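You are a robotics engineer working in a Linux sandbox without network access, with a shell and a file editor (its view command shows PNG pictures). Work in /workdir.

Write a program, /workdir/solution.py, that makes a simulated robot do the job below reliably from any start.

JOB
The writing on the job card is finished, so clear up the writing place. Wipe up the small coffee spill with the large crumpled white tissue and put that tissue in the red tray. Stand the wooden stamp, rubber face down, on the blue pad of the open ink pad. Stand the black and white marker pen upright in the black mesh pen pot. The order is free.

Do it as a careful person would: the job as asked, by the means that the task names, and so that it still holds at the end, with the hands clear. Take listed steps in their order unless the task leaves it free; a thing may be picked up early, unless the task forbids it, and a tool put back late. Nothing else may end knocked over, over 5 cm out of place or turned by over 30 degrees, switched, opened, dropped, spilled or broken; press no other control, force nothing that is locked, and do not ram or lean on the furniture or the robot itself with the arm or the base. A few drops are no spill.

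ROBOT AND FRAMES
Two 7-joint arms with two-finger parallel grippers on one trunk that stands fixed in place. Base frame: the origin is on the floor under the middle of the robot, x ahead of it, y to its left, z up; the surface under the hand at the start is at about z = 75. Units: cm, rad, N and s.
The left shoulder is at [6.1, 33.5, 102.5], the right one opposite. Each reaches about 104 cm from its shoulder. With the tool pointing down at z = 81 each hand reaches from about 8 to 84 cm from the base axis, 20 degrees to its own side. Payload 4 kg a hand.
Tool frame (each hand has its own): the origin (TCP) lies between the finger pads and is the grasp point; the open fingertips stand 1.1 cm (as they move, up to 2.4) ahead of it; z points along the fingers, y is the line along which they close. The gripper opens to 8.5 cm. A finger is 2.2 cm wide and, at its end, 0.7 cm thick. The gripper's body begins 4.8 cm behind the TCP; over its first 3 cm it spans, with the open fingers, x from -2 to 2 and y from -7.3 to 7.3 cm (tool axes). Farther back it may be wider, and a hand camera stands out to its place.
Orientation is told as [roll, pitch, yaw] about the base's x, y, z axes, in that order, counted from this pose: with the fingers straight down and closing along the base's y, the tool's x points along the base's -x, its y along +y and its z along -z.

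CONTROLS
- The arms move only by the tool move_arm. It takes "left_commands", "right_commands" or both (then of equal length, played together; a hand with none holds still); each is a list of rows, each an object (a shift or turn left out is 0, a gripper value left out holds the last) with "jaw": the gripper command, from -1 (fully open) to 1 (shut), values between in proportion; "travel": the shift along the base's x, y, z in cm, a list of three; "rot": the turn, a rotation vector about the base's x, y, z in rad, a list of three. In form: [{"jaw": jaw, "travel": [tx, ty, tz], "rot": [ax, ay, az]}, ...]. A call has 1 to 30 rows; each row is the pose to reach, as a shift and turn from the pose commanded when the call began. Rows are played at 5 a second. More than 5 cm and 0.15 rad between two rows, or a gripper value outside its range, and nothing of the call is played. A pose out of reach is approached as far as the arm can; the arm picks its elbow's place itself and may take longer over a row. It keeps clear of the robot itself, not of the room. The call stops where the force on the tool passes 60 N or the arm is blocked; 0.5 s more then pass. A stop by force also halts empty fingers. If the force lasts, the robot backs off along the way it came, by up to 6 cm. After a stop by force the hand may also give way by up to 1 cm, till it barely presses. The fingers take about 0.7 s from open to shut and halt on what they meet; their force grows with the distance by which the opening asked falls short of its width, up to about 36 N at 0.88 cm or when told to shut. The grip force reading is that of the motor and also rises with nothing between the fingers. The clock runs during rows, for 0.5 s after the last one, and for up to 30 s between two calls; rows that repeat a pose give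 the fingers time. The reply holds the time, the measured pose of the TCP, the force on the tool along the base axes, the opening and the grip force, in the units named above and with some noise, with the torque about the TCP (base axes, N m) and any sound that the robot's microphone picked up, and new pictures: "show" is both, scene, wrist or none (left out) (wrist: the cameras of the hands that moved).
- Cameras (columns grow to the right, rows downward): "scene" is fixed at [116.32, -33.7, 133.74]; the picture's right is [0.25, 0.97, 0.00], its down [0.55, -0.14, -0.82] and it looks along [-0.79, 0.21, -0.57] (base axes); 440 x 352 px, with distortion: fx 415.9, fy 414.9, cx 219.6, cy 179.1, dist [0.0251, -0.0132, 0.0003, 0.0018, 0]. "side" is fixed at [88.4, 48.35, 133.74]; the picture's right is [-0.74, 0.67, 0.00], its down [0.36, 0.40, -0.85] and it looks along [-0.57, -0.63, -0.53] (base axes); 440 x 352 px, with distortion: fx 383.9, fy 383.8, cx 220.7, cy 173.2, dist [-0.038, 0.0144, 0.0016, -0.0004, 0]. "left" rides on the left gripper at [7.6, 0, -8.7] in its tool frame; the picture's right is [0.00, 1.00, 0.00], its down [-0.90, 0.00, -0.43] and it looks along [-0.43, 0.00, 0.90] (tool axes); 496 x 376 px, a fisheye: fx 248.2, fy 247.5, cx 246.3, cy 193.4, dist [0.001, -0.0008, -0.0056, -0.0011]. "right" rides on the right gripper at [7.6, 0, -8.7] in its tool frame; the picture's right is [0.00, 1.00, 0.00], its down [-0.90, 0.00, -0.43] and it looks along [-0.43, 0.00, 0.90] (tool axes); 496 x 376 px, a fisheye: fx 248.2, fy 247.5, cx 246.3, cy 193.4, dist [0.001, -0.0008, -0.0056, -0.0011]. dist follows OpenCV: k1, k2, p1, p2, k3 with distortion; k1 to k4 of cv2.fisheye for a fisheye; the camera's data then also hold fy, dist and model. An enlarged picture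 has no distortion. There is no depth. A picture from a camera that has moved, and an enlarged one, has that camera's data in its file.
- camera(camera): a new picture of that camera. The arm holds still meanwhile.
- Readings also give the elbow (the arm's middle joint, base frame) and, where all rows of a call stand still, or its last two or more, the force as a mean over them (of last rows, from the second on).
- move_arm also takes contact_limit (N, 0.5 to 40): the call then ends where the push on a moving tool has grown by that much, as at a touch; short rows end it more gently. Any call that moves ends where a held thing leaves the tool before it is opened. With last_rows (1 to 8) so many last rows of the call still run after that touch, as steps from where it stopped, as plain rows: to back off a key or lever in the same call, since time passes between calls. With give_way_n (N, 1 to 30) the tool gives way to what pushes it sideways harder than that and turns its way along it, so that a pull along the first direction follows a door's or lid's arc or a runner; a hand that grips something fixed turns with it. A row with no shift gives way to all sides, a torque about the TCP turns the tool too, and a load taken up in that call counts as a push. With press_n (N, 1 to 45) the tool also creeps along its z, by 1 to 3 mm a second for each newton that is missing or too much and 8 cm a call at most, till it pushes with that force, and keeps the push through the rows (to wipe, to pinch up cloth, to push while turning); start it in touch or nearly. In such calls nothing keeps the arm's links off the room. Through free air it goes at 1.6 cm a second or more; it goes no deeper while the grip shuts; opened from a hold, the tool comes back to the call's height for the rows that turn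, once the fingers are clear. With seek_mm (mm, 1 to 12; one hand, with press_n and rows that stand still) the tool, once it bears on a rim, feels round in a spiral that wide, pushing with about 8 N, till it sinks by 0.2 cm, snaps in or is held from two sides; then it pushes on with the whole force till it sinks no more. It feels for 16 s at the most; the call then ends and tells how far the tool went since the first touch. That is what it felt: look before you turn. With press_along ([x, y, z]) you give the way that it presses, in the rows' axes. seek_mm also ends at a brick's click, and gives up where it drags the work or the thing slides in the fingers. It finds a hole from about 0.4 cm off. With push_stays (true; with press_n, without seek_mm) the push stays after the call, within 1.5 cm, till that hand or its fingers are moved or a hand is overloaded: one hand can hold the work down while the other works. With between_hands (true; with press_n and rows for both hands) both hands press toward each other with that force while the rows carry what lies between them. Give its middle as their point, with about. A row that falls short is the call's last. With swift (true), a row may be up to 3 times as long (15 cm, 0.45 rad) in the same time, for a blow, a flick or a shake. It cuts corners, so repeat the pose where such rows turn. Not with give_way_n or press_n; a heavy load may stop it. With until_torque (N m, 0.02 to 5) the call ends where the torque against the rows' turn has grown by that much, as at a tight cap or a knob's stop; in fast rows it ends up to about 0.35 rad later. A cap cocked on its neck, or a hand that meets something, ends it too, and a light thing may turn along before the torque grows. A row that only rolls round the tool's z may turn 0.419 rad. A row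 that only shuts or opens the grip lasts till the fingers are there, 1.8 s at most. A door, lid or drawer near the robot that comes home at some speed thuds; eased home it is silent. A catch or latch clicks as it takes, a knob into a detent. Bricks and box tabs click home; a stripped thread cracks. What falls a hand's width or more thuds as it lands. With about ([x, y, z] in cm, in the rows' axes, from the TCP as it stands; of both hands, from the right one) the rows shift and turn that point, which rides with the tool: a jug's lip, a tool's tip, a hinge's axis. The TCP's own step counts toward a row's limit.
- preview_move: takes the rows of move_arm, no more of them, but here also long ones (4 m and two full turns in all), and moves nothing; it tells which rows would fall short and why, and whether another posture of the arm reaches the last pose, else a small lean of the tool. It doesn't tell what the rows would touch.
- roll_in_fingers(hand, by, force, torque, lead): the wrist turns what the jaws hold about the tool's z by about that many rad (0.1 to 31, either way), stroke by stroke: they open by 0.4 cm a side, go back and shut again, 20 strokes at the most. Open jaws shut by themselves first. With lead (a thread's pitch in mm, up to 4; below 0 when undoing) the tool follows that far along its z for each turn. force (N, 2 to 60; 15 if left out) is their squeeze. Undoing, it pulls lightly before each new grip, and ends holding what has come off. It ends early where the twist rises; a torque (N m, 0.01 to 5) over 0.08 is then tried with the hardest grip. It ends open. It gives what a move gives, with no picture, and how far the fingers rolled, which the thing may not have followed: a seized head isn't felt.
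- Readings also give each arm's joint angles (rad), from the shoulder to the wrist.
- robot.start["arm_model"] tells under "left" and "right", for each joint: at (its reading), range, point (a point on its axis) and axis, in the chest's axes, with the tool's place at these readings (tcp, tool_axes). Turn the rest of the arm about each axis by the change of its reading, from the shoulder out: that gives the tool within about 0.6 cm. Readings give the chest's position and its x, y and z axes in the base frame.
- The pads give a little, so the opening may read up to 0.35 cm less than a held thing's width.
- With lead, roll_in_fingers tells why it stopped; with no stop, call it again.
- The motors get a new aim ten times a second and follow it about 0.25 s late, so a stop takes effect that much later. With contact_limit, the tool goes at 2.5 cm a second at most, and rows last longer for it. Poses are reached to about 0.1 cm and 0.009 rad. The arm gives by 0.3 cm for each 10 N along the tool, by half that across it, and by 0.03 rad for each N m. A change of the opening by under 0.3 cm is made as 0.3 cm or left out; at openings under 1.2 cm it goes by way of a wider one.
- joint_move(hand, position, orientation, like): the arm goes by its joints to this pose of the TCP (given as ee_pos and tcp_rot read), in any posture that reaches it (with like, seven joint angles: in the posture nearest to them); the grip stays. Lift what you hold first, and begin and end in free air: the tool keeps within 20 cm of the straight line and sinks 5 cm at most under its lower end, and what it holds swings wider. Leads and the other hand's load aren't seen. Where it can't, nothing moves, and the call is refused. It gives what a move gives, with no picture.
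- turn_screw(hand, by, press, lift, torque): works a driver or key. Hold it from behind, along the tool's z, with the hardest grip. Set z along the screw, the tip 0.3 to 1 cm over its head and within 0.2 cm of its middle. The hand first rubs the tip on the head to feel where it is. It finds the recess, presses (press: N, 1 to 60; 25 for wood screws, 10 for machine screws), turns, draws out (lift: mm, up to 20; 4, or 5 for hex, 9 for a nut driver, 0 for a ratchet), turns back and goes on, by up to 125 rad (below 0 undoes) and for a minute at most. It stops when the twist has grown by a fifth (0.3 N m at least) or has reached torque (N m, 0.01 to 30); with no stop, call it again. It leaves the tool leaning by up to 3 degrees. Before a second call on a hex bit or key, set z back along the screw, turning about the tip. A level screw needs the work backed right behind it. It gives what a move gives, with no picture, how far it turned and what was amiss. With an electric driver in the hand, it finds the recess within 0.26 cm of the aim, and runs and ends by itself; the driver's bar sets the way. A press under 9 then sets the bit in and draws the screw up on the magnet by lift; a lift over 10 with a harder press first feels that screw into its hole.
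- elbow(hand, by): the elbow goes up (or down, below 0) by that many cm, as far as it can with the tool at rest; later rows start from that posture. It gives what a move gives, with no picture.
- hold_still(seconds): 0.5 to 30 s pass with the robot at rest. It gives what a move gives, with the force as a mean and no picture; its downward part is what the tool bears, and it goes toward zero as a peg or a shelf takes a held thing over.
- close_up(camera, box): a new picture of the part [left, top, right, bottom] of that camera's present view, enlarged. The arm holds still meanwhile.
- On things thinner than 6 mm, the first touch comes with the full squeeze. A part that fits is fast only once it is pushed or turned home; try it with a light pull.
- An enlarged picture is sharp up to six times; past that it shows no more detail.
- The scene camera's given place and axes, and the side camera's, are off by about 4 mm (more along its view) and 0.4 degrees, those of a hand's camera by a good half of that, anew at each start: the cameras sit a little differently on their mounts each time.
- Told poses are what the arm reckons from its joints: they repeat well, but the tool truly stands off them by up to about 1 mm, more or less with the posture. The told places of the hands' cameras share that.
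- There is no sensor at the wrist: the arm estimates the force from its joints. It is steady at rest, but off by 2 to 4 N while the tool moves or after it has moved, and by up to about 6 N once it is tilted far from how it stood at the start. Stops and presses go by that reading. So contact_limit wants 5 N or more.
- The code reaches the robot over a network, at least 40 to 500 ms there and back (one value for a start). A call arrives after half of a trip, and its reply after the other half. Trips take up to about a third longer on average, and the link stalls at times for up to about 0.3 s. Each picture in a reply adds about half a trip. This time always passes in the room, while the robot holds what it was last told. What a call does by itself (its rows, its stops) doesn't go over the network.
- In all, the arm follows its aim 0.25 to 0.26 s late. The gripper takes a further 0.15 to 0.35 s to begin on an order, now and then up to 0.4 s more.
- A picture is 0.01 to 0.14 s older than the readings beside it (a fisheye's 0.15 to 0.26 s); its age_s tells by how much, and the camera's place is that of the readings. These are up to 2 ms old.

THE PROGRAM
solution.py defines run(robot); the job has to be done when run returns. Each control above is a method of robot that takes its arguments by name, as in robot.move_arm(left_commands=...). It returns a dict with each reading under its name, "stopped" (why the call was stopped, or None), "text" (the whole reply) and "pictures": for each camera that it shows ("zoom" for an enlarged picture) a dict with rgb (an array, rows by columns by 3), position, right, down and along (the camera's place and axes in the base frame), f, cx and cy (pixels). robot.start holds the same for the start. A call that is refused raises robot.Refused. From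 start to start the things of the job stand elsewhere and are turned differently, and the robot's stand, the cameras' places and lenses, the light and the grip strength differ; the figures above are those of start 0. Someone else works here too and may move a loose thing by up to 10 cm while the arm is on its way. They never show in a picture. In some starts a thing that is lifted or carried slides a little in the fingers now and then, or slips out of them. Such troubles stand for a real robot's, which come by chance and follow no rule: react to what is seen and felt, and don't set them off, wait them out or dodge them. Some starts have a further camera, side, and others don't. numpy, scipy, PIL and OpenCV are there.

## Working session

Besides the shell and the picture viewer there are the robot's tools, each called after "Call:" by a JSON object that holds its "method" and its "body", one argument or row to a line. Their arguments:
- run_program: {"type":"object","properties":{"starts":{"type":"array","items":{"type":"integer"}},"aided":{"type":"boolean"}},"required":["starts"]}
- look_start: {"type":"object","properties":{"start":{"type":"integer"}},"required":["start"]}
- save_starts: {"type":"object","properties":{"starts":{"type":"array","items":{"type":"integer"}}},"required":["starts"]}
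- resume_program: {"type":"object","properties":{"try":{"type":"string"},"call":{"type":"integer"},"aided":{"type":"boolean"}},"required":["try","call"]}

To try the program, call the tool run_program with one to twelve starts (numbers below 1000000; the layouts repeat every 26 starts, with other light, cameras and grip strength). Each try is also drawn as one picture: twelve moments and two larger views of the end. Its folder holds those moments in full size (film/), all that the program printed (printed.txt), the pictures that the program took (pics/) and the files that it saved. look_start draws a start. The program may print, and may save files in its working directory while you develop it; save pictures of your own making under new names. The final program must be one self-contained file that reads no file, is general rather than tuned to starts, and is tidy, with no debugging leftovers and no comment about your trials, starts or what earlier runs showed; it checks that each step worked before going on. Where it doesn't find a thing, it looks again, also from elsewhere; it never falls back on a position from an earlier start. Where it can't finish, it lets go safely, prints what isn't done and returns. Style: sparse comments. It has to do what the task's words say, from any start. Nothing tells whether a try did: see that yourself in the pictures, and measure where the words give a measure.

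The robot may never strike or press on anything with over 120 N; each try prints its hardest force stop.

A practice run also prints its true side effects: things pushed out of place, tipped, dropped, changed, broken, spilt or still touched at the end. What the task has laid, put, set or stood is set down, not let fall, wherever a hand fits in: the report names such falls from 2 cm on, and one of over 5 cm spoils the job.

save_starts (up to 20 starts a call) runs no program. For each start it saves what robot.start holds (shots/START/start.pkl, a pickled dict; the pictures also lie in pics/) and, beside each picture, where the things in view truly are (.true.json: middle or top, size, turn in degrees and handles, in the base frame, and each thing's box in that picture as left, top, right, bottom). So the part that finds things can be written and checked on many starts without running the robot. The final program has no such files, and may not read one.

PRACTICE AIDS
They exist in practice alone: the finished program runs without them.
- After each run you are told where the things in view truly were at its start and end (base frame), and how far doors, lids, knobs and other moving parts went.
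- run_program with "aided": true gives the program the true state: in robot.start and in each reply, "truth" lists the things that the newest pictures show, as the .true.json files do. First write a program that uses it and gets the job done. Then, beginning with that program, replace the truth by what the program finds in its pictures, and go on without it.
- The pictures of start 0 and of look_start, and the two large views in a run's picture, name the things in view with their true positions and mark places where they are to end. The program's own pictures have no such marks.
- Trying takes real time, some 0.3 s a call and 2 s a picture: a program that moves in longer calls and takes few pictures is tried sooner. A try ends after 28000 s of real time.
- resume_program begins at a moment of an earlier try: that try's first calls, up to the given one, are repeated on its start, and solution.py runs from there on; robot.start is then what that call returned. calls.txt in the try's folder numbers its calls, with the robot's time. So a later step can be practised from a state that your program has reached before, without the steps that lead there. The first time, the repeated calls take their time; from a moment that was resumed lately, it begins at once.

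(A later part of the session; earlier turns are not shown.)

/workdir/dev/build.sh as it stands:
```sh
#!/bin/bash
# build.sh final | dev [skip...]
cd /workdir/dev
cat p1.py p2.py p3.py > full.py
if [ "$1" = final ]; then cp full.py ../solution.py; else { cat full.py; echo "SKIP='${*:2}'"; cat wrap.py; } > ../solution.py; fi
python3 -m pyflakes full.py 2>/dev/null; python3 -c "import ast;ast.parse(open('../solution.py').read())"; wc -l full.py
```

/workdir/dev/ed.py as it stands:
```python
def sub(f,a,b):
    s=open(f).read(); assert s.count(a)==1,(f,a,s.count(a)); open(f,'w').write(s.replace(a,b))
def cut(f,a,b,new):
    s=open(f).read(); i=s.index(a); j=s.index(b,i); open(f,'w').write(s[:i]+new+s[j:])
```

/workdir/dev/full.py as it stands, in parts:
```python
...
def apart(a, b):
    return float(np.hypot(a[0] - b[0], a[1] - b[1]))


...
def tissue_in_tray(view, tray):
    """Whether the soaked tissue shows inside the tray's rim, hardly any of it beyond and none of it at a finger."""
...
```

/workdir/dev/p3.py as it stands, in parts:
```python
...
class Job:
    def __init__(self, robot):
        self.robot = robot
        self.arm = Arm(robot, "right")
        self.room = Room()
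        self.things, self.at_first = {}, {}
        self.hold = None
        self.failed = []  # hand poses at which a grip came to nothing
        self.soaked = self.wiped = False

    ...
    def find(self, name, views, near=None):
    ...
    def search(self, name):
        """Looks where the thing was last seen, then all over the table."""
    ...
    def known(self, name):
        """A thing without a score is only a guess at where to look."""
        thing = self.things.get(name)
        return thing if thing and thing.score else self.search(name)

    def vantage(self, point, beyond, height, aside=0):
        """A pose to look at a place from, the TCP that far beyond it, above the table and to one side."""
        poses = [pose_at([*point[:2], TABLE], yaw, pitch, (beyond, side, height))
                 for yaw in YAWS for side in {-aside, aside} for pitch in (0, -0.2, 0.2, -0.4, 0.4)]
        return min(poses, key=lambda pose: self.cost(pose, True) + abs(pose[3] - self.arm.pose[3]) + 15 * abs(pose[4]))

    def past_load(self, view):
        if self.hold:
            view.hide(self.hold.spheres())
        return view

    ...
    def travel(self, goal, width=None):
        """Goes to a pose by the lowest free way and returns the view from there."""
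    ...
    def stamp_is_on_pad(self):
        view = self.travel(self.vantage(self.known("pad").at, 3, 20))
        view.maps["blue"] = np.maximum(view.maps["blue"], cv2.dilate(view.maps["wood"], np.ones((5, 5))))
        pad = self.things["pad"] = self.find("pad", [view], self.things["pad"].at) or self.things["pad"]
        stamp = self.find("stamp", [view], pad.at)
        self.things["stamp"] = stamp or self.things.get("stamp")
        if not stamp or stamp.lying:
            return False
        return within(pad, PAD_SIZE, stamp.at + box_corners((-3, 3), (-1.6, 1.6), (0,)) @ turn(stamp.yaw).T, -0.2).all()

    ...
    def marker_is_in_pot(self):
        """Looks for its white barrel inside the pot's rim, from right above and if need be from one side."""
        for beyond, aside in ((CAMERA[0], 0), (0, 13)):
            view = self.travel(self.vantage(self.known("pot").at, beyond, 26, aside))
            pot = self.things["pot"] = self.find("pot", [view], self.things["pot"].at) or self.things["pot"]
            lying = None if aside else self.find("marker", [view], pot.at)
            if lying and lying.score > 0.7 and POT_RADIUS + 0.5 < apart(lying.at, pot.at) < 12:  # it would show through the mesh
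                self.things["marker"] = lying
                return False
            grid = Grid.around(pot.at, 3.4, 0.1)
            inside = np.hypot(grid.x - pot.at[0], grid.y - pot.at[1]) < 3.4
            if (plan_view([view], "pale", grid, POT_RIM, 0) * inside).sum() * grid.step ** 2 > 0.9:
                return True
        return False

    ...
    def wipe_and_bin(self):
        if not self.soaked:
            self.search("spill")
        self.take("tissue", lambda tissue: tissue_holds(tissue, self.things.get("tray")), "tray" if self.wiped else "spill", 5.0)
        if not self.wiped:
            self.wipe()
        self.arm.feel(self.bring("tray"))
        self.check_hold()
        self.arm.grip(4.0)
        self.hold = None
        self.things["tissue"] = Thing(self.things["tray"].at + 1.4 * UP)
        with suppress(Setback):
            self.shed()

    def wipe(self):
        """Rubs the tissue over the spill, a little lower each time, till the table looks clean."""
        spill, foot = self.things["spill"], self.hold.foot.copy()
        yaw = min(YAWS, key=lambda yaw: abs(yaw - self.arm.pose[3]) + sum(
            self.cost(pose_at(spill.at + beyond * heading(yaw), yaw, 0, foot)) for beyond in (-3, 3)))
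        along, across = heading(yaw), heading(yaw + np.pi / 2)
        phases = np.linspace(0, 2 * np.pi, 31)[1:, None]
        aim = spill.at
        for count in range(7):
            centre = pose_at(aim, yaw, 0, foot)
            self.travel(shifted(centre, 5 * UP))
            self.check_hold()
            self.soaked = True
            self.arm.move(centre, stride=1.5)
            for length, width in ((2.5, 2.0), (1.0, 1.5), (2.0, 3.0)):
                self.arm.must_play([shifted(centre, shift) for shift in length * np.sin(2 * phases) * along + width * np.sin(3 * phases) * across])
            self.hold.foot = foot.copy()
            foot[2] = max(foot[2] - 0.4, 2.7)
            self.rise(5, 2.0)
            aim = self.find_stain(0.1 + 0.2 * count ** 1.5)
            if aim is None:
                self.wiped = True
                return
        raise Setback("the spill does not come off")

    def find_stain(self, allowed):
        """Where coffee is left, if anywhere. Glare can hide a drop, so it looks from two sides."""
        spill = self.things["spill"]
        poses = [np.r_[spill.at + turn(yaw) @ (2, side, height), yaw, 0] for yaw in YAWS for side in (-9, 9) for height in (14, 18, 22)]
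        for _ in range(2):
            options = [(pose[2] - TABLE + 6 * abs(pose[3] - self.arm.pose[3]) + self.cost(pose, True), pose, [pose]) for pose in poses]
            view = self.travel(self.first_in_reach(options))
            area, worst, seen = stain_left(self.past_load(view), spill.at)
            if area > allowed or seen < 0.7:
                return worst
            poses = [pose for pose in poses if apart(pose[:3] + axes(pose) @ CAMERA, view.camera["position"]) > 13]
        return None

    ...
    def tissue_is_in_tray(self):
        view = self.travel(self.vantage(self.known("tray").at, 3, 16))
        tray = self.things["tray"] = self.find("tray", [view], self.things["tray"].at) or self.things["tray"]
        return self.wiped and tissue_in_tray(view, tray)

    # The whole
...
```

```bash
cd /workdir/dev && cut -d'[' -f1-3,6 ../runs/043_start62/moves.txt | cut -c1-110 | head -36
```

```text
1 4.9 0 [49.23, -38.85, 101.76] [0.0, -0.002, 0.002] [-1.4, -2.5, -0.5] 8.51 0.0 | left joints allow a turn ab
2 6.1 3 [49.2, -38.85, 110.06] [0.0, -0.004, 0.0] [-1.5, 0.8, 0.1] 8.51 0.2 | right joints allow a turn about 
3 21.0 0 [42.04, -40.0, 114.03] [0.0, 0.003, -0.302] [0.1, -0.2, 0.6] 8.51 0.1 | 
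4 22.1 3 [41.97, -39.99, 113.97] [-0.002, -0.005, -0.302] [-1.2, -0.7, 0.0] 8.51 0.1 | right joints allow a tu
5 25.0 11 [55.96, -13.98, 111.92] [-0.004, -0.004, -0.004] [0.9, -0.9, -0.3] 8.51 0.1 | right joints allow a t
6 27.7 10 [37.96, 4.0, 113.96] [-0.004, -0.004, -0.004] [1.2, -0.4, -0.3] 8.51 0.1 | right joints allow a turn
7 33.8 13 [63.1, -11.94, 101.93] [0.0, -0.009, -1.304] [1.6, -1.3, 1.5] 8.51 0.1 | right joints allow a turn a
9 39.6 15 [44.25, -1.12, 88.97] [0.002, 0.518, -2.845] [-0.8, -1.5, 1.5] 5.04 0.0 | right joints allow a turn 
11 47.0 23 [58.02, 2.71, 89.31] [-0.002, -0.002, -0.15] [0.4, 0.6, 0.1] 5.04 0.0 | right joints allow a turn a
12 50.8 13 [57.91, 2.38, 82.77] [-0.001, -0.004, -0.194] [-0.5, 1.2, 0.2] 5.04 0.0 | right joints allow a turn
13 51.7 1 [57.96, 2.46, 82.68] [-0.001, -0.004, -0.194] [0.9, -0.8, 1.0] 4.99 0.1 | right joints allow a turn 
14 54.1 9 [57.92, 2.42, 78.35] [-0.001, -0.004, -0.194] [0.1, -0.8, 0.1] 4.99 0.0 | right joints allow a turn 
15 56.5 5 [57.92, 2.42, 78.35] [-0.001, -0.004, -0.194] [0.1, -0.8, 0.1] 0.19 41.9 | right joints allow a turn
16 57.6 3 [57.89, 2.42, 81.38] [-0.001, -0.004, -0.194] [0.5, -1.4, -0.8] 0.19 41.7 | right joints allow a tur
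18 63.9 2 [62.93, -8.02, 87.31] [0.005, -0.002, -0.452] [-1.6, 0.6, -0.8] 0.0 33.8 | right joints allow a turn
19 65.1 3 [62.93, -7.93, 93.36] [0.005, -0.002, -0.452] [-0.4, -0.3, -1.5] 0.0 34.0 | right joints allow a tur
20 67.9 11 [64.14, -37.11, 90.99] [0.002, -0.002, -0.524] [0.1, 1.3, 0.0] 0.0 33.8 | right joints allow a turn
21 70.9 11 [63.25, -11.64, 102.06] [0.003, -0.003, -1.314] [0.7, -0.3, -0.4] 0.0 33.4 | right joints allow a t
22 74.2 13 [41.93, -39.97, 114.04] [0.003, -0.002, -0.304] [-0.6, 1.0, -1.5] 0.0 33.5 | right joints allow a t
23 77.2 11 [55.97, -13.93, 112.02] [0.002, 0.0, -0.002] [-1.0, -1.7, -0.1] 0.0 33.2 | right joints allow a tur
24 80.0 10 [37.97, 4.01, 114.03] [0.002, 0.0, -0.004] [1.4, -1.1, 0.4] 0.0 33.8 | right joints allow a turn ab
25 82.9 10 [29.97, -17.9, 110.05] [0.005, 0.0, -0.604] [0.1, 0.6, -0.3] 0.0 33.6 | right joints allow a turn a
26 86.7 13 [62.33, -9.96, 102.01] [0.0, -0.004, -1.838] [-0.9, -0.6, 0.3] 0.0 33.6 | right joints allow a turn
28 92.7 18 [57.29, -5.46, 89.09] [0.0, 0.519, 2.482] [1.1, 0.5, -0.5] 4.99 0.0 | right joints allow a turn abo
29 96.4 13 [57.43, -5.7, 82.58] [-0.002, 0.518, 2.473] [-0.5, 1.6, 0.8] 4.99 0.0 | right joints allow a turn a
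30 97.4 1 [57.44, -5.69, 82.61] [-0.002, 0.518, 2.464] [0.1, -0.6, 0.4] 4.99 0.1 | right joints allow a turn a
31 99.9 10 [57.45, -5.69, 78.04] [0.0, 0.518, 2.459] [-1.6, 1.2, 0.4] 4.99 0.1 | right joints allow a turn abo
32 106.3 5 [57.45, -5.7, 78.06] [0.0, 0.518, 2.459] [-1.8, 1.1, 0.4] 0.24 7.6 | right joints allow a turn abou
33 107.4 3 [57.44, -5.64, 81.14] [-0.002, 0.518, 2.457] [-0.4, -1.4, -1.0] 0.24 7.7 | right joints allow a tur
34 114.1 30 [47.95, -63.72, 100.49] [0.0, -0.004, -1.835] [-0.5, -0.5, -1.0] 0.24 7.3 | right joints allow a t
35 116.2 8 [48.01, -63.66, 84.18] [0.0, -0.004, -1.835] [-1.8, 0.4, 1.2] 0.24 7.9 | right joints allow a turn 
36 117.7 4 [48.01, -63.65, 79.15] [0.0, -0.004, -1.835] [0.7, -1.0, -0.8] 0.24 7.4 | right joints allow a turn
37 124.2 30 [48.04, -63.7, 79.25] [0.0, -0.004, -1.835] [-0.6, 0.0, 0.7] 0.24 7.5 | right joints allow a turn 
38 130.8 30 [47.99, -63.65, 79.2] [0.0, -0.004, -1.835] [1.3, 0.3, -0.8] 0.24 7.2 | right joints allow a turn 
39 137.3 30 [48.03, -63.75, 79.17] [0.0, -0.003, -1.836] [-0.9, 0.6, 0.5] 0.24 7.5 | right joints allow a turn
40 138.5 3 [48.01, -63.7, 84.26] [0.005, -0.005, -1.843] [-0.9, -0.8, -2.7] 0.24 7.2 | right joints allow a tu
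```

```bash
cd /workdir/dev && for k in 6 7; do grep -h "find spill" ../runs/0[2-4]*/log.txt | awk -v k=$k '{split($1,a,/[|\]]/); if ((k==6)==(a[2]<=6)) print $6}' | sort | uniq -c | tr '\n' ' '; echo; done
python3 - <<'E'
from ed import *
sub('p3.py','''    def past_load(self, view):''','''    def inspect(self, name, *standoff):
        """A close view of the pad, pot or tray, and its place in that view. If it has been moved, follows it."""
        for last_look in (False, True):
            before = self.known(name)
            view = self.travel(self.vantage(before.at, *standoff))
            if name == "pad":  # the stamp covers part of it
                view.maps["blue"] = np.maximum(view.maps["blue"], cv2.dilate(view.maps["wood"], np.ones((5, 5))))
            seen = self.find(name, [view], before.at)
            self.things[name] = seen or (before if last_look else self.search(name))
            if seen and apart(seen.at, before.at) < 3:
                break
        return view, self.things[name]

    def past_load(self, view):''')
sub('p3.py','''        view = self.travel(self.vantage(self.known("pad").at, 3, 20))
        view.maps["blue"] = np.maximum(view.maps["blue"], cv2.dilate(view.maps["wood"], np.ones((5, 5))))
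        pad = self.things["pad"] = self.find("pad", [view], self.things["pad"].at) or self.things["pad"]
''','''        view, pad = self.inspect("pad", 3, 20)
''')
sub('p3.py','''            view = self.travel(self.vantage(self.known("pot").at, beyond, 26, aside))
            pot = self.things["pot"] = self.find("pot", [view], self.things["pot"].at) or self.things["pot"]
''','''            view, pot = self.inspect("pot", beyond, 26, aside)
''')
sub('p3.py','''        view = self.travel(self.vantage(self.known("tray").at, 3, 16))
        tray = self.things["tray"] = self.find("tray", [view], self.things["tray"].at) or self.things["tray"]
        return self.wiped and tissue_in_tray(view, tray)
''','''        return self.wiped and tissue_in_tray(*self.inspect("tray", 3, 16))
''')
sub('p3.py','''        if not self.soaked:
            self.search("spill")
''','''        self.spill = self.spill or self.search("spill")
''')
sub('p3.py','''        self.hold = None
        self.failed = []''','''        self.hold = self.spill = None
        self.failed = []''')
sub('p3.py','''        spill, foot = self.things["spill"], self.hold.foot.copy()''','''        spill, foot = self.spill, self.hold.foot.copy()''')
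sub('p3.py','''        spill = self.things["spill"]
        poses =''','''        spill = self.spill
        poses =''')
E
grep -h "find pot None\|find tray None\|find pad None" ../runs/03[5-9]*/log.txt ../runs/04[01]*/log.txt | wc -l
```

```text
      1 s0.90       1 s0.92       3 s0.94       5 s0.96      21 s0.97      20 s0.98      26 s0.99      14 s1.00 
     40        1 s0.83       1 s0.93       3 s0.96       1 s0.97       3 s0.98      10 s0.99      19 s1.00 
4
```

```bash
cd /workdir/dev && ./build.sh dev
```

```text
1320 full.py
```

Call:
{"method": "run_program", "body": {
  "starts": [40,41,42,43,44,45,46,47,48,49],
  "aided": true
}}

```text
start 40: the program ran to its end; ended at 190 s after 76 calls; force stops 0; side effects: none; picture: runs/044_start40/film.png
truly, at the start (base frame, cm): large crumpled tissue middle [55.1, 3.1, 76.3], its own corners [[60.7, 2.7, 77.1], [57.2, 1.9, 75.4], [50.2, 4.5, 75.0], [49.9, 4.6, 77.1]], 29% lying open; reject tray top [59.7, -28.8, 75.4], turned -35.0 degrees; rubber stamp middle [49.5, -1.5, 78.9], turned -59.0 degrees; ink pad top [35.7, -24.5, 76.4], turned -46.0 degrees; marker pen middle [45.0, 11.0, 75.9], turned 90.0 degrees; pen pot top [52.0, -46.1, 75.4], turned 53.0 degrees; flask cup middle [74.0, 25.0, 98.2], turned 90.0 degrees; pen pot middle [52.0, -46.1, 79.9], turned 53.0 degrees; ink pad middle [38.3, -22.0, 75.8], turned -46.0 degrees; mug middle [69.0, 11.0, 79.7], turned -130.0 degrees; red reject tray middle [59.7, -28.8, 76.4], turned -35.0 degrees; job card middle [45.0, 11.0, 75.0], turned -94.0 degrees; vacuum flask middle [74.0, 25.0, 87.6], turned 90.0 degrees; packing carton right flap middle [62.3, -56.3, 86.3], turned to 5.0 degrees (shut -90.0, open 60.0);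 white tub lid middle [75.0, -35.0, 82.9], turned 90.0 degrees; white parts tub middle [75.0, -35.0, 79.0], turned 90.0 degrees
truly, at the end (base frame, cm): large crumpled tissue middle [58.9, -30.1, 75.9], its own corners [[61.0, -30.5, 75.4], [60.1, -29.7, 75.4], [58.9, -28.6, 75.4], [55.6, -29.4, 77.5]], 15% lying open; reject tray top [59.7, -28.8, 75.4], turned -35.0 degrees; rubber stamp middle [35.8, -24.5, 80.3], turned -46.0 degrees; ink pad top [35.7, -24.5, 76.4], turned -46.0 degrees; marker pen middle [52.1, -46.7, 82.1], turned -97.0 degrees; pen pot top [52.0, -46.1, 75.4], turned 53.0 degrees; packing carton back flap middle [52.5, -70.5, 86.8], turned to 4.0 degrees (shut -90.0, open 60.0); packing carton right flap middle [62.3, -56.3, 86.3], turned to 5.0 degrees (shut -90.0, open 60.0); pen pot middle [52.0, -46.1, 79.9], turned 53.0 degrees; packing carton middle [63.0, -70.0, 78.1], turned 93.0 degrees; packing carton front flap middle [73.7, -69.4, 86.7], turned to 6.0 degrees (shut -90.0, open 60.0); packing carton left flap middle [63.8, -83.8, 86.3], turned to 7.0 degrees (shut -90.0, open 60.0); red reject tray middle [59.7, -28.8, 76.4], turned -35.0 degrees; white tub lid middle [75.0, -35.0, 82.9], turned 90.0 degrees; clear clip base middle [59.0, 55.1, 75.6], turned 78.0 degrees; clear clip base middle [59.2, 46.0, 75.6], turned -3.0 degrees
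truly, parts that move: packing carton right flap turns from -90 (shut) to 60 (open) degrees: 5 at the start, 5 to 5 on the way, 5 at the end; packing carton back flap turns from -90 (shut) to 60 (open) degrees: 4 at the start, 4 to 4 on the way, 4 at the end; packing carton front flap turns from -90 (shut) to 60 (open) degrees: 6 at the start, 6 to 6 on the way, 6 at the end; packing carton left flap turns from -90 (shut) to 60 (open) degrees: 7 at the start, 7 to 7 on the way, 7 at the end
The writing place is cleared.

start 41: the program ran to its end; ended at 257 s after 88 calls; force stops 0; side effects: none; picture: runs/044_start41/film.png
truly, at the start (base frame, cm): large crumpled tissue middle [55.1, 3.1, 76.3], its own corners [[60.7, 2.7, 77.1], [57.2, 1.9, 75.4], [50.2, 4.5, 75.0], [49.9, 4.6, 77.1]], 29% lying open; reject tray top [61.4, -29.8, 75.4], turned -49.0 degrees; rubber stamp middle [30.1, -23.8, 78.9], turned -126.0 degrees; ink pad top [33.4, -8.3, 76.4], turned 14.0 degrees; marker pen middle [45.0, 11.0, 75.9], turned 90.0 degrees; pen pot top [56.7, -50.2, 75.4], turned 98.0 degrees; packing carton right flap middle [62.3, -56.3, 86.3], turned to 5.0 degrees (shut -90.0, open 60.0); pen pot middle [56.7, -50.2, 79.9], turned 98.0 degrees; flask cup middle [74.0, 25.0, 98.2], turned 90.0 degrees; packing carton back flap middle [52.5, -70.5, 86.8], turned to 4.0 degrees (shut -90.0, open 60.0); mug middle [69.0, 11.0, 79.7], turned -130.0 degrees; vacuum flask middle [74.0, 25.0, 87.6], turned 90.0 degrees; job card middle [45.0, 11.0, 75.0], turned -94.0 degrees; red reject tray middle [61.4, -29.8, 76.4], turned -49.0 degrees; white tub lid middle [75.0, -35.0, 82.9], turned 90.0 degrees; white parts tub middle [75.0, -35.0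, 79.0], turned 90.0 degrees
truly, at the end (base frame, cm): large crumpled tissue middle [60.7, -30.3, 75.9], its own corners [[62.2, -30.6, 75.4], [61.7, -30.2, 75.4], [60.3, -29.2, 75.8], [57.6, -30.6, 77.7]], 15% lying open; reject tray top [61.4, -29.8, 75.4], turned -49.0 degrees; rubber stamp middle [33.6, -8.0, 80.3], turned -165.0 degrees; ink pad top [33.5, -8.3, 76.4], turned 14.0 degrees; marker pen middle [56.8, -51.1, 82.1], turned -92.0 degrees; pen pot top [56.7, -50.2, 75.4], turned 98.0 degrees; packing carton back flap middle [52.5, -70.5, 86.8], turned to 4.0 degrees (shut -90.0, open 60.0); packing carton right flap middle [62.3, -56.3, 86.3], turned to 5.0 degrees (shut -90.0, open 60.0); pen pot middle [56.7, -50.2, 79.9], turned 98.0 degrees; packing carton middle [63.0, -70.0, 78.1], turned 93.0 degrees; packing carton front flap middle [73.7, -69.4, 86.7], turned to 6.0 degrees (shut -90.0, open 60.0); packing carton left flap middle [63.8, -83.8, 86.3], turned to 7.0 degrees (shut -90.0, open 60.0); white tub lid middle [75.0, -35.0, 82.9], turned 90.0 degrees; red reject tray middle [61.4, -29.8, 76.4], turned -49.0 degrees; clear clip base middle [59.0, 55.1, 75.6], turned 78.0 degrees; clear clip base middle [59.2, 46.0, 75.6], turned -3.0 degrees
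truly, parts that move: packing carton right flap turns from -90 (shut) to 60 (open) degrees: 5 at the start, 5 to 5 on the way, 5 at the end; packing carton back flap turns from -90 (shut) to 60 (open) degrees: 4 at the start, 4 to 4 on the way, 4 at the end; packing carton front flap turns from -90 (shut) to 60 (open) degrees: 6 at the start, 6 to 6 on the way, 6 at the end; packing carton left flap turns from -90 (shut) to 60 (open) degrees: 7 at the start, 7 to 7 on the way, 7 at the end
Setback: stopped in row 5 (right hand): the held thing left the tool; the comma
The writing place is cleared.

start 42: the program ran to its end; ended at 207 s after 76 calls; force stops 0; side effects: none; picture: runs/044_start42/film.png
truly, at the start (base frame, cm): large crumpled tissue middle [55.1, 3.1, 76.3], its own corners [[60.7, 2.7, 77.1], [57.2, 1.9, 75.4], [50.2, 4.5, 75.0], [49.9, 4.6, 77.1]], 29% lying open; reject tray top [63.3, -21.1, 75.4], turned 5.0 degrees; rubber stamp middle [44.9, -0.6, 78.9], turned -143.0 degrees; ink pad top [36.4, -17.4, 76.4], turned -55.0 degrees; marker pen middle [45.0, 11.0, 75.9], turned 90.0 degrees; pen pot top [61.3, -41.9, 75.4], turned -146.0 degrees; job card middle [45.0, 11.0, 75.0], turned -94.0 degrees; flask cup middle [74.0, 25.0, 98.2], turned 90.0 degrees; pen pot middle [61.3, -41.9, 79.9], turned -146.0 degrees; ink pad middle [39.4, -15.3, 75.8], turned -55.0 degrees; packing carton right flap middle [62.3, -56.3, 86.3], turned to 5.0 degrees (shut -90.0, open 60.0); red reject tray middle [63.3, -21.1, 76.4], turned 5.0 degrees; mug middle [69.0, 11.0, 79.7], turned -130.0 degrees; vacuum flask middle [74.0, 25.0, 87.6], turned 90.0 degrees; white tub lid middle [75.0, -35.0, 82.9], turned 90.0 degrees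; white parts tub middle [75.0, -35.0, 79.0], turned 90.0 degrees
truly, at the end (base frame, cm): large crumpled tissue middle [63.3, -20.9, 75.9], its own corners [[65.1, -21.9, 76.7], [64.3, -22.3, 75.4], [63.2, -22.2, 75.4], [60.2, -19.2, 75.6]], 15% lying open; reject tray top [63.3, -21.1, 75.4], turned 5.0 degrees; rubber stamp middle [36.9, -17.0, 80.3], turned 126.0 degrees; ink pad top [36.4, -17.4, 76.4], turned -55.0 degrees; marker pen middle [61.5, -42.4, 82.1], turned -94.0 degrees; pen pot top [61.3, -41.9, 75.4], turned -146.0 degrees; white tub lid middle [75.0, -35.0, 82.9], turned 90.0 degrees; pen pot middle [61.3, -41.9, 79.9], turned -146.0 degrees; red reject tray middle [63.3, -21.1, 76.4], turned 5.0 degrees; white parts tub middle [75.0, -35.0, 79.0], turned 90.0 degrees; packing carton right flap middle [62.3, -56.3, 86.3], turned to 5.0 degrees (shut -90.0, open 60.0); ink pad middle [39.4, -15.3, 75.8], turned -55.0 degrees; clear clip base middle [59.0, 55.1, 75.6], turned 78.0 degrees; clear clip base middle [59.2, 46.0, 75.6], turned -3.0 degrees; clear clip base middle [60.9, 53.5, 75.7], turned -86.0 degrees; clear clip base middle [61.1, 50.1, 75.7], turned -21.0 degrees
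truly, parts that move: packing carton right flap turns from -90 (shut) to 60 (open) degrees: 5 at the start, 5 to 5 on the way, 5 at the end; packing carton back flap turns from -90 (shut) to 60 (open) degrees: 4 at the start, 4 to 4 on the way, 4 at the end; packing carton front flap turns from -90 (shut) to 60 (open) degrees: 6 at the start, 6 to 6 on the way, 6 at the end; packing carton left flap turns from -90 (shut) to 60 (open) degrees: 7 at the start, 7 to 7 on the way, 7 at the end
The writing place is cleared.

start 43: the program ran to its end; ended at 205 s after 74 calls; force stops 0; side effects: none; picture: runs/044_start43/film.png
truly, at the start (base frame, cm): large crumpled tissue middle [60.1, 3.2, 76.3], its own corners [[65.7, 2.7, 77.1], [62.2, 1.9, 75.4], [55.2, 4.5, 75.0], [54.9, 4.6, 77.1]], 29% lying open; reject tray top [45.5, -30.3, 75.4], turned -43.0 degrees; rubber stamp middle [35.0, 1.7, 78.9], turned 65.0 degrees; ink pad top [43.6, -15.5, 76.4], turned 39.0 degrees; marker pen middle [50.0, 11.0, 75.9], turned 90.0 degrees; pen pot top [58.5, -42.5, 75.4], turned 7.0 degrees; red reject tray middle [45.5, -30.3, 76.4], turned -43.0 degrees; pen pot middle [58.5, -42.5, 79.9], turned 7.0 degrees; ink pad middle [41.3, -12.7, 75.8], turned 39.0 degrees; job card middle [50.0, 11.0, 75.0], turned -94.0 degrees; packing carton right flap middle [67.3, -56.3, 86.3], turned to 5.0 degrees (shut -90.0, open 60.0); white tub lid middle [80.0, -35.0, 82.9], turned 90.0 degrees; white parts tub middle [80.0, -35.0, 79.0], turned 90.0 degrees
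truly, at the end (base frame, cm): large crumpled tissue middle [45.2, -30.4, 75.7], its own corners [[47.3, -30.9, 76.0], [46.0, -30.6, 75.4], [44.4, -28.9, 75.4], [41.5, -29.4, 75.6]], 17% lying open; reject tray top [45.5, -30.3, 75.4], turned -43.0 degrees; rubber stamp middle [43.6, -15.4, 80.3], turned 40.0 degrees; ink pad top [43.6, -15.5, 76.4], turned 39.0 degrees; marker pen middle [58.5, -43.5, 82.1], turned -93.0 degrees; pen pot top [58.5, -42.5, 75.4], turned 7.0 degrees; packing carton right flap middle [67.3, -56.3, 86.3], turned to 5.0 degrees (shut -90.0, open 60.0); packing carton back flap middle [57.5, -70.5, 86.8], turned to 4.0 degrees (shut -90.0, open 60.0); pen pot middle [58.5, -42.5, 79.9], turned 7.0 degrees; red reject tray middle [45.5, -30.3, 76.4], turned -43.0 degrees; packing carton middle [68.0, -70.0, 78.1], turned 93.0 degrees; packing carton front flap middle [78.7, -69.4, 86.7], turned to 6.0 degrees (shut -90.0, open 60.0); white tub lid middle [80.0, -35.0, 82.9], turned 90.0 degrees; packing carton left flap middle [68.8, -83.8, 86.3], turned to 7.0 degrees (shut -90.0, open 60.0); white parts tub middle [80.0, -35.0, 79.0], turned 90.0 degrees; clear clip base middle [64.0, 55.1, 75.6], turned 78.0 degrees
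truly, parts that move: packing carton right flap turns from -90 (shut) to 60 (open) degrees: 5 at the start, 5 to 5 on the way, 5 at the end; packing carton back flap turns from -90 (shut) to 60 (open) degrees: 4 at the start, 4 to 4 on the way, 4 at the end; packing carton front flap turns from -90 (shut) to 60 (open) degrees: 6 at the start, 6 to 6 on the way, 6 at the end; packing carton left flap turns from -90 (shut) to 60 (open) degrees: 7 at the start, 7 to 7 on the way, 7 at the end
The writing place is cleared.

start 44: the program ran to its end; ended at 238 s after 88 calls; force stops 0; side effects: none; picture: runs/044_start44/film.png
truly, at the start (base frame, cm): large crumpled tissue middle [55.1, -1.9, 76.3], its own corners [[60.7, -2.3, 77.1], [57.2, -3.1, 75.4], [50.2, -0.5, 75.0], [49.9, -0.4, 77.1]], 29% lying open; reject tray top [57.1, -28.3, 75.4], turned 69.0 degrees; rubber stamp middle [35.0, 0.5, 78.9], turned -85.0 degrees; ink pad top [38.2, -22.9, 76.4], turned 43.0 degrees; marker pen middle [45.0, 6.0, 75.9], turned 90.0 degrees; pen pot top [39.9, -42.1, 75.4], turned 90.0 degrees; job card middle [45.0, 6.0, 75.0], turned -94.0 degrees; pen pot middle [39.9, -42.1, 79.9], turned 90.0 degrees; flask cup middle [74.0, 20.0, 98.2], turned 90.0 degrees; mug middle [69.0, 6.0, 79.7], turned -130.0 degrees; vacuum flask middle [74.0, 20.0, 87.6], turned 90.0 degrees; ink pad middle [35.7, -20.3, 75.8], turned 43.0 degrees; red reject tray middle [57.1, -28.3, 76.4], turned 69.0 degrees; packing carton right flap middle [62.3, -61.3, 86.3], turned to 5.0 degrees (shut -90.0, open 60.0); white tub lid middle [75.0, -40.0, 82.9], turned 90.0 degrees; clear clip base middle [59.6, 38.1, 75.7], turned 179.0 degrees
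truly, at the end (base frame, cm): large crumpled tissue middle [57.6, -28.2, 75.8], its own corners [[58.0, -26.1, 75.4], [57.2, -27.1, 75.4], [56.5, -28.8, 75.4], [58.2, -31.7, 76.3]], 15% lying open; reject tray top [57.1, -28.3, 75.4], turned 69.0 degrees; rubber stamp middle [38.1, -22.9, 80.3], turned -139.0 degrees; ink pad top [38.2, -22.9, 76.4], turned 43.0 degrees; marker pen middle [39.8, -42.9, 82.1], turned -93.0 degrees; pen pot top [39.9, -42.1, 75.4], turned 90.0 degrees; packing carton right flap middle [62.3, -61.3, 86.3], turned to 5.0 degrees (shut -90.0, open 60.0); pen pot middle [39.9, -42.1, 79.9], turned 90.0 degrees; white tub lid middle [75.0, -40.0, 82.9], turned 90.0 degrees; red reject tray middle [57.1, -28.3, 76.4], turned 69.0 degrees; white parts tub middle [75.0, -40.0, 79.0], turned 90.0 degrees; packing carton back flap middle [52.5, -75.5, 86.8], turned to 4.0 degrees (shut -90.0, open 60.0); ink pad middle [35.7, -20.3, 75.8], turned 43.0 degrees; packing carton front flap middle [73.7, -74.4, 86.7], turned to 6.0 degrees (shut -90.0, open 60.0); packing carton middle [63.0, -75.0, 78.1], turned 93.0 degrees; clear clip base middle [59.0, 50.1, 75.6], turned 78.0 degrees
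truly, parts that move: packing carton right flap turns from -90 (shut) to 60 (open) degrees: 5 at the start, 5 to 5 on the way, 5 at the end; clip thumb lever turns from 0 (shut) to 8 (open) degrees: -0 at the start, -0 to -0 on the way, -0 at the end; clip thumb lever turns from 0 (shut) to 8 (open) degrees: -0 at the start, -0 to -0 on the way, -0 at the end; clip thumb lever turns from 0 (shut) to 8 (open) degrees: -0 at the start, -0 to -0 on the way, -0 at the end; packing carton back flap turns from -90 (shut) to 60 (open) degrees: 4 at the start, 4 to 4 on the way, 4 at the end; packing carton front flap turns from -90 (shut) to 60 (open) degrees: 6 at the start, 6 to 6 on the way, 6 at the end
Setback: stopped in row 3 (right hand): the held thing left the tool; the comma
The writing place is cleared.

start 45: the program ran to its end; ended at 196 s after 74 calls; force stops 0; side effects: none; picture: runs/044_start45/film.png
truly, at the start (base frame, cm): large crumpled tissue middle [55.1, 8.1, 76.3], its own corners [[60.7, 7.7, 77.1], [57.2, 6.9, 75.4], [50.2, 9.5, 75.0], [49.9, 9.6, 77.1]], 29% lying open; reject tray top [57.8, -30.0, 75.4], turned -136.0 degrees; rubber stamp middle [34.6, 7.8, 78.9], turned 50.0 degrees; ink pad top [31.8, -27.9, 76.4], turned 2.0 degrees; marker pen middle [45.0, 16.0, 75.9], turned 90.0 degrees; pen pot top [43.7, -41.8, 75.4], turned -5.0 degrees; pen pot middle [43.7, -41.8, 79.9], turned -5.0 degrees; red reject tray middle [57.8, -30.0, 76.4], turned -136.0 degrees; job card middle [45.0, 16.0, 75.0], turned -94.0 degrees; ink pad middle [31.6, -24.3, 75.8], turned 2.0 degrees; packing carton right flap middle [62.3, -51.3, 86.3], turned to 5.0 degrees (shut -90.0, open 60.0); flask cup middle [74.0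, 30.0, 98.2], turned 90.0 degrees; white tub lid middle [75.0, -30.0, 82.9], turned 90.0 degrees; mug middle [69.0, 16.0, 79.7], turned -130.0 degrees; white parts tub middle [75.0, -30.0, 79.0], turned 90.0 degrees; packing carton back flap middle [52.5, -65.5, 86.8], turned to 4.0 degrees (shut -90.0, open 60.0)
truly, at the end (base frame, cm): large crumpled tissue middle [58.6, -30.6, 75.9], its own corners [[60.1, -29.3, 75.4], [59.0, -29.9, 75.4], [57.2, -30.9, 75.4], [57.3, -34.0, 76.9]], 14% lying open; reject tray top [57.8, -30.0, 75.4], turned -136.0 degrees; rubber stamp middle [31.8, -28.4, 80.3], turned 5.0 degrees; ink pad top [31.8, -27.9, 76.4], turned 2.0 degrees; marker pen middle [43.9, -42.4, 82.1], turned -97.0 degrees; pen pot top [43.7, -41.8, 75.4], turned -5.0 degrees; pen pot middle [43.7, -41.8, 79.9], turned -5.0 degrees; ink pad middle [31.6, -24.3, 75.8], turned 2.0 degrees; red reject tray middle [57.8, -30.0, 76.4], turned -136.0 degrees; packing carton right flap middle [62.3, -51.3, 86.3], turned to 5.0 degrees (shut -90.0, open 60.0); packing carton back flap middle [52.5, -65.5, 86.8], turned to 4.0 degrees (shut -90.0, open 60.0); clear clip base middle [59.2, 51.0, 75.6], turned -3.0 degrees; clear clip base middle [59.0, 60.1, 75.6], turned 78.0 degrees; clear clip base middle [59.6, 48.1, 75.7], turned 179.0 degrees; clear clip base middle [61.1, 55.1, 75.7], turned -21.0 degrees; clear clip base middle [61.5, 52.5, 75.7], turned 175.0 degrees
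truly, parts that move: packing carton right flap turns from -90 (shut) to 60 (open) degrees: 5 at the start, 5 to 5 on the way, 5 at the end; packing carton back flap turns from -90 (shut) to 60 (open) degrees: 4 at the start, 4 to 4 on the way, 4 at the end; packing carton front flap turns from -90 (shut) to 60 (open) degrees: 6 at the start, 6 to 6 on the way, 6 at the end; packing carton left flap turns from -90 (shut) to 60 (open) degrees: 7 at the start, 7 to 7 on the way, 7 at the end
The writing place is cleared.

start 46: the program ran to its end; ended at 205 s after 74 calls; force stops 0; side effects: none; picture: runs/044_start46/film.png
truly, at the start (base frame, cm): large crumpled tissue middle [55.1, -1.9, 76.3], its own corners [[60.7, -2.3, 77.1], [57.2, -3.1, 75.4], [50.2, -0.5, 75.0], [49.9, -0.4, 77.1]], 29% lying open; reject tray top [61.9, -32.3, 75.4], turned -84.0 degrees; rubber stamp middle [39.6, -4.8, 78.9], turned 69.0 degrees; ink pad top [37.3, -16.5, 76.4], turned 114.0 degrees; marker pen middle [45.0, 6.0, 75.9], turned 90.0 degrees; pen pot top [37.9, -51.9, 75.4], turned -76.0 degrees; packing carton right flap middle [62.3, -61.3, 86.3], turned to 5.0 degrees (shut -90.0, open 60.0); white tub lid middle [75.0, -40.0, 82.9], turned 90.0 degrees; pen pot middle [37.9, -51.9, 79.9], turned -76.0 degrees; red reject tray middle [61.9, -32.3, 76.4], turned -84.0 degrees; white parts tub middle [75.0, -40.0, 79.0], turned 90.0 degrees; packing carton back flap middle [52.5, -75.5, 86.8], turned to 4.0 degrees (shut -90.0, open 60.0); job card middle [45.0, 6.0, 75.0], turned -94.0 degrees; packing carton front flap middle [73.7, -74.4, 86.7], turned to 6.0 degrees (shut -90.0, open 60.0); packing carton middle [63.0, -75.0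, 78.1], turned 93.0 degrees; ink pad middle [34.0, -18.0, 75.8], turned 114.0 degrees
truly, at the end (base frame, cm): large crumpled tissue middle [61.7, -32.3, 75.8], its own corners [[62.6, -34.9, 76.0], [62.1, -33.0, 75.5], [62.2, -31.2, 75.4], [59.8, -29.0, 76.4]], 16% lying open; reject tray top [61.9, -32.3, 75.4], turned -84.0 degrees; rubber stamp middle [37.4, -16.6, 80.3], turned 113.0 degrees; ink pad top [37.3, -16.5, 76.4], turned 114.0 degrees; marker pen middle [37.7, -52.8, 82.1], turned -109.0 degrees; pen pot top [37.9, -51.9, 75.4], turned -76.0 degrees; pen pot middle [37.9, -51.9, 79.9], turned -76.0 degrees; packing carton back flap middle [52.5, -75.5, 86.8], turned to 4.0 degrees (shut -90.0, open 60.0); packing carton right flap middle [62.3, -61.3, 86.3], turned to 5.0 degrees (shut -90.0, open 60.0); clear clip base middle [59.0, 50.1, 75.6], turned 78.0 degrees; clip thumb lever middle [57.7, 63.6, 75.8], turned to -0.0 degrees (shut 0.0, open 8.0); clear clip base middle [60.9, 48.5, 75.7], turned -86.0 degrees; clear clip base middle [59.2, 41.0, 75.6], turned -3.0 degrees; clear clip base middle [61.1, 45.1, 75.7], turned -21.0 degrees; clear clip base middle [63.1, 50.1, 75.6], turned 143.0 degrees; clip thumb lever middle [57.7, 67.9, 75.8], turned to -0.0 degrees (shut 0.0, open 8.0)
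truly, parts that move: packing carton right flap turns from -90 (shut) to 60 (open) degrees: 5 at the start, 5 to 5 on the way, 5 at the end; packing carton back flap turns from -90 (shut) to 60 (open) degrees: 4 at the start, 4 to 4 on the way, 4 at the end; packing carton front flap turns from -90 (shut) to 60 (open) degrees: 6 at the start, 6 to 6 on the way, 6 at the end; clip thumb lever turns from 0 (shut) to 8 (open) degrees: -0 at the start, -0 to -0 on the way, -0 at the end; clip thumb lever turns from 0 (shut) to 8 (open) degrees: -0 at the start, -0 to -0 on the way, -0 at the end; clip thumb lever turns from 0 (shut) to 8 (open) degrees: -0 at the start, -0 to -0 on the way, -0 at the end; packing carton left flap turns from -90 (shut) to 60 (open) degrees: 7 at the start, 7 to 7 on the way, 7 at the end
The writing place is cleared.

start 47: the program ran to its end; ended at 232 s after 73 calls; force stops 0; side effects: none; picture: runs/044_start47/film.png
truly, at the start (base frame, cm): large crumpled tissue middle [55.1, 8.1, 76.3], its own corners [[60.7, 7.7, 77.1], [57.2, 6.9, 75.4], [50.2, 9.5, 75.0], [49.9, 9.6, 77.1]], 29% lying open; reject tray top [48.8, -3.9, 75.4], turned -6.0 degrees; rubber stamp middle [30.9, -8.1, 78.9], turned 143.0 degrees; ink pad top [34.1, -29.0, 76.4], turned 19.0 degrees; marker pen middle [45.0, 16.0, 75.9], turned 90.0 degrees; pen pot top [45.4, -45.6, 75.4], turned -75.0 degrees; packing carton right flap middle [62.3, -51.3, 86.3], turned to 5.0 degrees (shut -90.0, open 60.0); pen pot middle [45.4, -45.6, 79.9], turned -75.0 degrees; white tub lid middle [75.0, -30.0, 82.9], turned 90.0 degrees; packing carton back flap middle [52.5, -65.5, 86.8], turned to 4.0 degrees (shut -90.0, open 60.0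); white parts tub middle [75.0, -30.0, 79.0], turned 90.0 degrees; ink pad middle [32.9, -25.6, 75.8], turned 19.0 degrees; packing carton front flap middle [73.7, -64.4, 86.7], turned to 6.0 degrees (shut -90.0, open 60.0); red reject tray middle [48.8, -3.9, 76.4], turned -6.0 degrees; job card middle [45.0, 16.0, 75.0], turned -94.0 degrees; packing carton middle [63.0, -65.0, 78.1], turned 93.0 degrees
truly, at the end (base frame, cm): large crumpled tissue middle [48.9, -3.1, 76.2], its own corners [[49.4, -1.9, 75.4], [49.6, -4.1, 75.5], [47.4, -3.7, 75.4], [47.3, -5.4, 78.5]], 9% lying open; reject tray top [48.8, -3.9, 75.4], turned -6.0 degrees; rubber stamp middle [34.1, -29.0, 80.3], turned -162.0 degrees; ink pad top [34.1, -29.0, 76.4], turned 19.0 degrees; marker pen middle [45.5, -46.3, 82.1], turned -97.0 degrees; pen pot top [45.4, -45.6, 75.4], turned -75.0 degrees; pen pot middle [45.4, -45.6, 79.9], turned -75.0 degrees; packing carton back flap middle [52.5, -65.5, 86.8], turned to 4.0 degrees (shut -90.0, open 60.0); packing carton right flap middle [62.3, -51.3, 86.3], turned to 5.0 degrees (shut -90.0, open 60.0); ink pad middle [32.9, -25.6, 75.8], turned 19.0 degrees; packing carton middle [63.0, -65.0, 78.1], turned 93.0 degrees; clear clip base middle [59.2, 51.0, 75.6], turned -3.0 degrees; clear clip base middle [59.0, 60.1, 75.6], turned 78.0 degrees; clear clip base middle [59.6, 48.1, 75.7], turned 179.0 degrees; packing carton front flap middle [73.7, -64.4, 86.7], turned to 6.0 degrees (shut -90.0, open 60.0); clear clip base middle [61.1, 55.1, 75.7], turned -21.0 degrees
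truly, parts that move: packing carton right flap turns from -90 (shut) to 60 (open) degrees: 5 at the start, 5 to 5 on the way, 5 at the end; packing carton back flap turns from -90 (shut) to 60 (open) degrees: 4 at the start, 4 to 4 on the way, 4 at the end; packing carton front flap turns from -90 (shut) to 60 (open) degrees: 6 at the start, 6 to 6 on the way, 6 at the end; packing carton left flap turns from -90 (shut) to 60 (open) degrees: 7 at the start, 7 to 7 on the way, 7 at the end
The writing place is cleared.

start 48: the program ran to its end; ended at 242 s after 87 calls; force stops 0; side effects: none; picture: runs/044_start48/film.png
truly, at the start (base frame, cm): large crumpled tissue middle [55.1, -1.9, 76.3], its own corners [[60.7, -2.3, 77.1], [57.2, -3.1, 75.4], [50.2, -0.5, 75.0], [49.9, -0.4, 77.1]], 29% lying open; reject tray top [59.0, -44.5, 75.4], turned 85.0 degrees; rubber stamp middle [34.2, -0.9, 78.9], turned 100.0 degrees; ink pad top [35.3, -22.4, 76.4], turned 13.0 degrees; marker pen middle [45.0, 6.0, 75.9], turned 90.0 degrees; pen pot top [45.4, -43.7, 75.4], turned 123.0 degrees; packing carton right flap middle [62.3, -61.3, 86.3], turned to 5.0 degrees (shut -90.0, open 60.0); packing carton back flap middle [52.5, -75.5, 86.8], turned to 4.0 degrees (shut -90.0, open 60.0); pen pot middle [45.4, -43.7, 79.9], turned 123.0 degrees; flask cup middle [74.0, 20.0, 98.2], turned 90.0 degrees; red reject tray middle [59.0, -44.5, 76.4], turned 85.0 degrees; mug middle [69.0, 6.0, 79.7], turned -130.0 degrees; vacuum flask middle [74.0, 20.0, 87.6], turned 90.0 degrees; packing carton front flap middle [73.7, -74.4, 86.7], turned to 6.0 degrees (shut -90.0, open 60.0); white tub lid middle [75.0, -40.0, 82.9], turned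 90.0 degrees; job card middle [45.0, 6.0, 75.0], turned -94.0 degrees
truly, at the end (base frame, cm): large crumpled tissue middle [59.1, -45.5, 75.6], its own corners [[58.7, -43.9, 75.5], [58.9, -44.8, 75.6], [57.8, -46.2, 75.4], [61.6, -48.1, 75.9]], 13% lying open; reject tray top [59.0, -44.5, 75.4], turned 85.0 degrees; rubber stamp middle [35.3, -22.5, 80.3], turned 14.0 degrees; ink pad top [35.3, -22.4, 76.4], turned 13.0 degrees; marker pen middle [45.6, -44.0, 82.1], turned 43.0 degrees; pen pot top [45.4, -43.7, 75.4], turned 123.0 degrees; packing carton right flap middle [62.3, -61.3, 86.3], turned to 5.0 degrees (shut -90.0, open 60.0); white tub lid middle [75.0, -40.0, 82.9], turned 90.0 degrees; red reject tray middle [59.0, -44.5, 76.4], turned 85.0 degrees; pen pot middle [45.4, -43.7, 79.9], turned 123.0 degrees; white parts tub middle [75.0, -40.0, 79.0], turned 90.0 degrees; packing carton back flap middle [52.5, -75.5, 86.8], turned to 4.0 degrees (shut -90.0, open 60.0); packing carton front flap middle [73.7, -74.4, 86.7], turned to 6.0 degrees (shut -90.0, open 60.0); packing carton middle [63.0, -75.0, 78.1], turned 93.0 degrees; clear clip base middle [59.0, 50.1, 75.6], turned 78.0 degrees; ink pad middle [34.5, -18.9, 75.8], turned 13.0 degrees
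truly, parts that move: packing carton right flap turns from -90 (shut) to 60 (open) degrees: 5 at the start, 5 to 5 on the way, 5 at the end; packing carton back flap turns from -90 (shut) to 60 (open) degrees: 4 at the start, 4 to 4 on the way, 4 at the end; packing carton front flap turns from -90 (shut) to 60 (open) degrees: 6 at the start, 6 to 6 on the way, 6 at the end; packing carton left flap turns from -90 (shut) to 60 (open) degrees: 7 at the start, 7 to 7 on the way, 7 at the end; clip thumb lever turns from 0 (shut) to 8 (open) degrees: -0 at the start, -0 to -0 on the way, -0 at the end; clip thumb lever turns from 0 (shut) to 8 (open) degrees: -0 at the start, -0 to -0 on the way, -0 at the end; clip thumb lever turns from 0 (shut) to 8 (open) degrees: -0 at the start, -0 to -0 on the way, -0 at the end
Setback: stopped in row 6 (right hand): the held thing left the tool; the comma
The writing place is cleared.

start 49: the program ran to its end; ended at 175 s after 65 calls; force stops 0; side effects: none; picture: runs/044_start49/film.png
truly, at the start (base frame, cm): large crumpled tissue middle [55.1, 3.1, 76.3], its own corners [[60.7, 2.7, 77.1], [57.2, 1.9, 75.4], [50.2, 4.5, 75.0], [49.9, 4.6, 77.1]], 29% lying open; reject tray top [57.5, -38.9, 75.4], turned -178.0 degrees; rubber stamp middle [35.6, 8.0, 78.9], turned -166.0 degrees; ink pad top [36.1, -17.8, 76.4], turned 93.0 degrees; marker pen middle [45.0, 11.0, 75.9], turned 90.0 degrees; pen pot top [42.6, -53.7, 75.4], turned -170.0 degrees; pen pot middle [42.6, -53.7, 79.9], turned -170.0 degrees; packing carton right flap middle [62.3, -56.3, 86.3], turned to 5.0 degrees (shut -90.0, open 60.0); red reject tray middle [57.5, -38.9, 76.4], turned -178.0 degrees; packing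 carton back flap middle [52.5, -70.5, 86.8], turned to 4.0 degrees (shut -90.0, open 60.0); job card middle [45.0, 11.0, 75.0], turned -94.0 degrees; flask cup middle [74.0, 25.0, 98.2], turned 90.0 degrees; white tub lid middle [75.0, -35.0, 82.9], turned 90.0 degrees; ink pad middle [32.5, -18.0, 75.8], turned 93.0 degrees; mug middle [69.0, 11.0, 79.7], turned -130.0 degrees; white parts tub middle [75.0, -35.0, 79.0], turned 90.0 degrees
truly, at the end (base frame, cm): large crumpled tissue middle [57.5, -39.1, 76.4], its own corners [[59.0, -39.2, 75.4], [57.0, -39.4, 75.4], [56.2, -38.9, 75.4], [54.9, -41.2, 78.2]], 14% lying open; reject tray top [57.5, -38.9, 75.4], turned -178.0 degrees; rubber stamp middle [36.1, -17.9, 80.3], turned -86.0 degrees; ink pad top [36.1, -17.8, 76.4], turned 93.0 degrees; marker pen middle [42.5, -54.6, 82.1], turned -92.0 degrees; pen pot top [42.6, -53.7, 75.4], turned -170.0 degrees; pen pot middle [42.6, -53.7, 79.9], turned -170.0 degrees; packing carton back flap middle [52.5, -70.5, 86.8], turned to 4.0 degrees (shut -90.0, open 60.0); packing carton right flap middle [62.3, -56.3, 86.3], turned to 5.0 degrees (shut -90.0, open 60.0); red reject tray middle [57.5, -38.9, 76.4], turned -178.0 degrees; packing carton middle [63.0, -70.0, 78.1], turned 93.0 degrees; clear clip base middle [59.0, 55.1, 75.6], turned 78.0 degrees; clear clip base middle [59.2, 46.0, 75.6], turned -3.0 degrees; clear clip base middle [60.9, 53.5, 75.7], turned -86.0 degrees; clear clip base middle [61.1, 50.1, 75.7], turned -21.0 degrees; clear clip base middle [59.6, 43.1, 75.7], turned 179.0 degrees
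truly, parts that move: packing carton right flap turns from -90 (shut) to 60 (open) degrees: 5 at the start, 5 to 5 on the way, 5 at the end; packing carton back flap turns from -90 (shut) to 60 (open) degrees: 4 at the start, 4 to 4 on the way, 4 at the end; packing carton front flap turns from -90 (shut) to 60 (open) degrees: 6 at the start, 6 to 6 on the way, 6 at the end; packing carton left flap turns from -90 (shut) to 60 (open) degrees: 7 at the start, 7 to 7 on the way, 7 at the end
The writing place is cleared.
```

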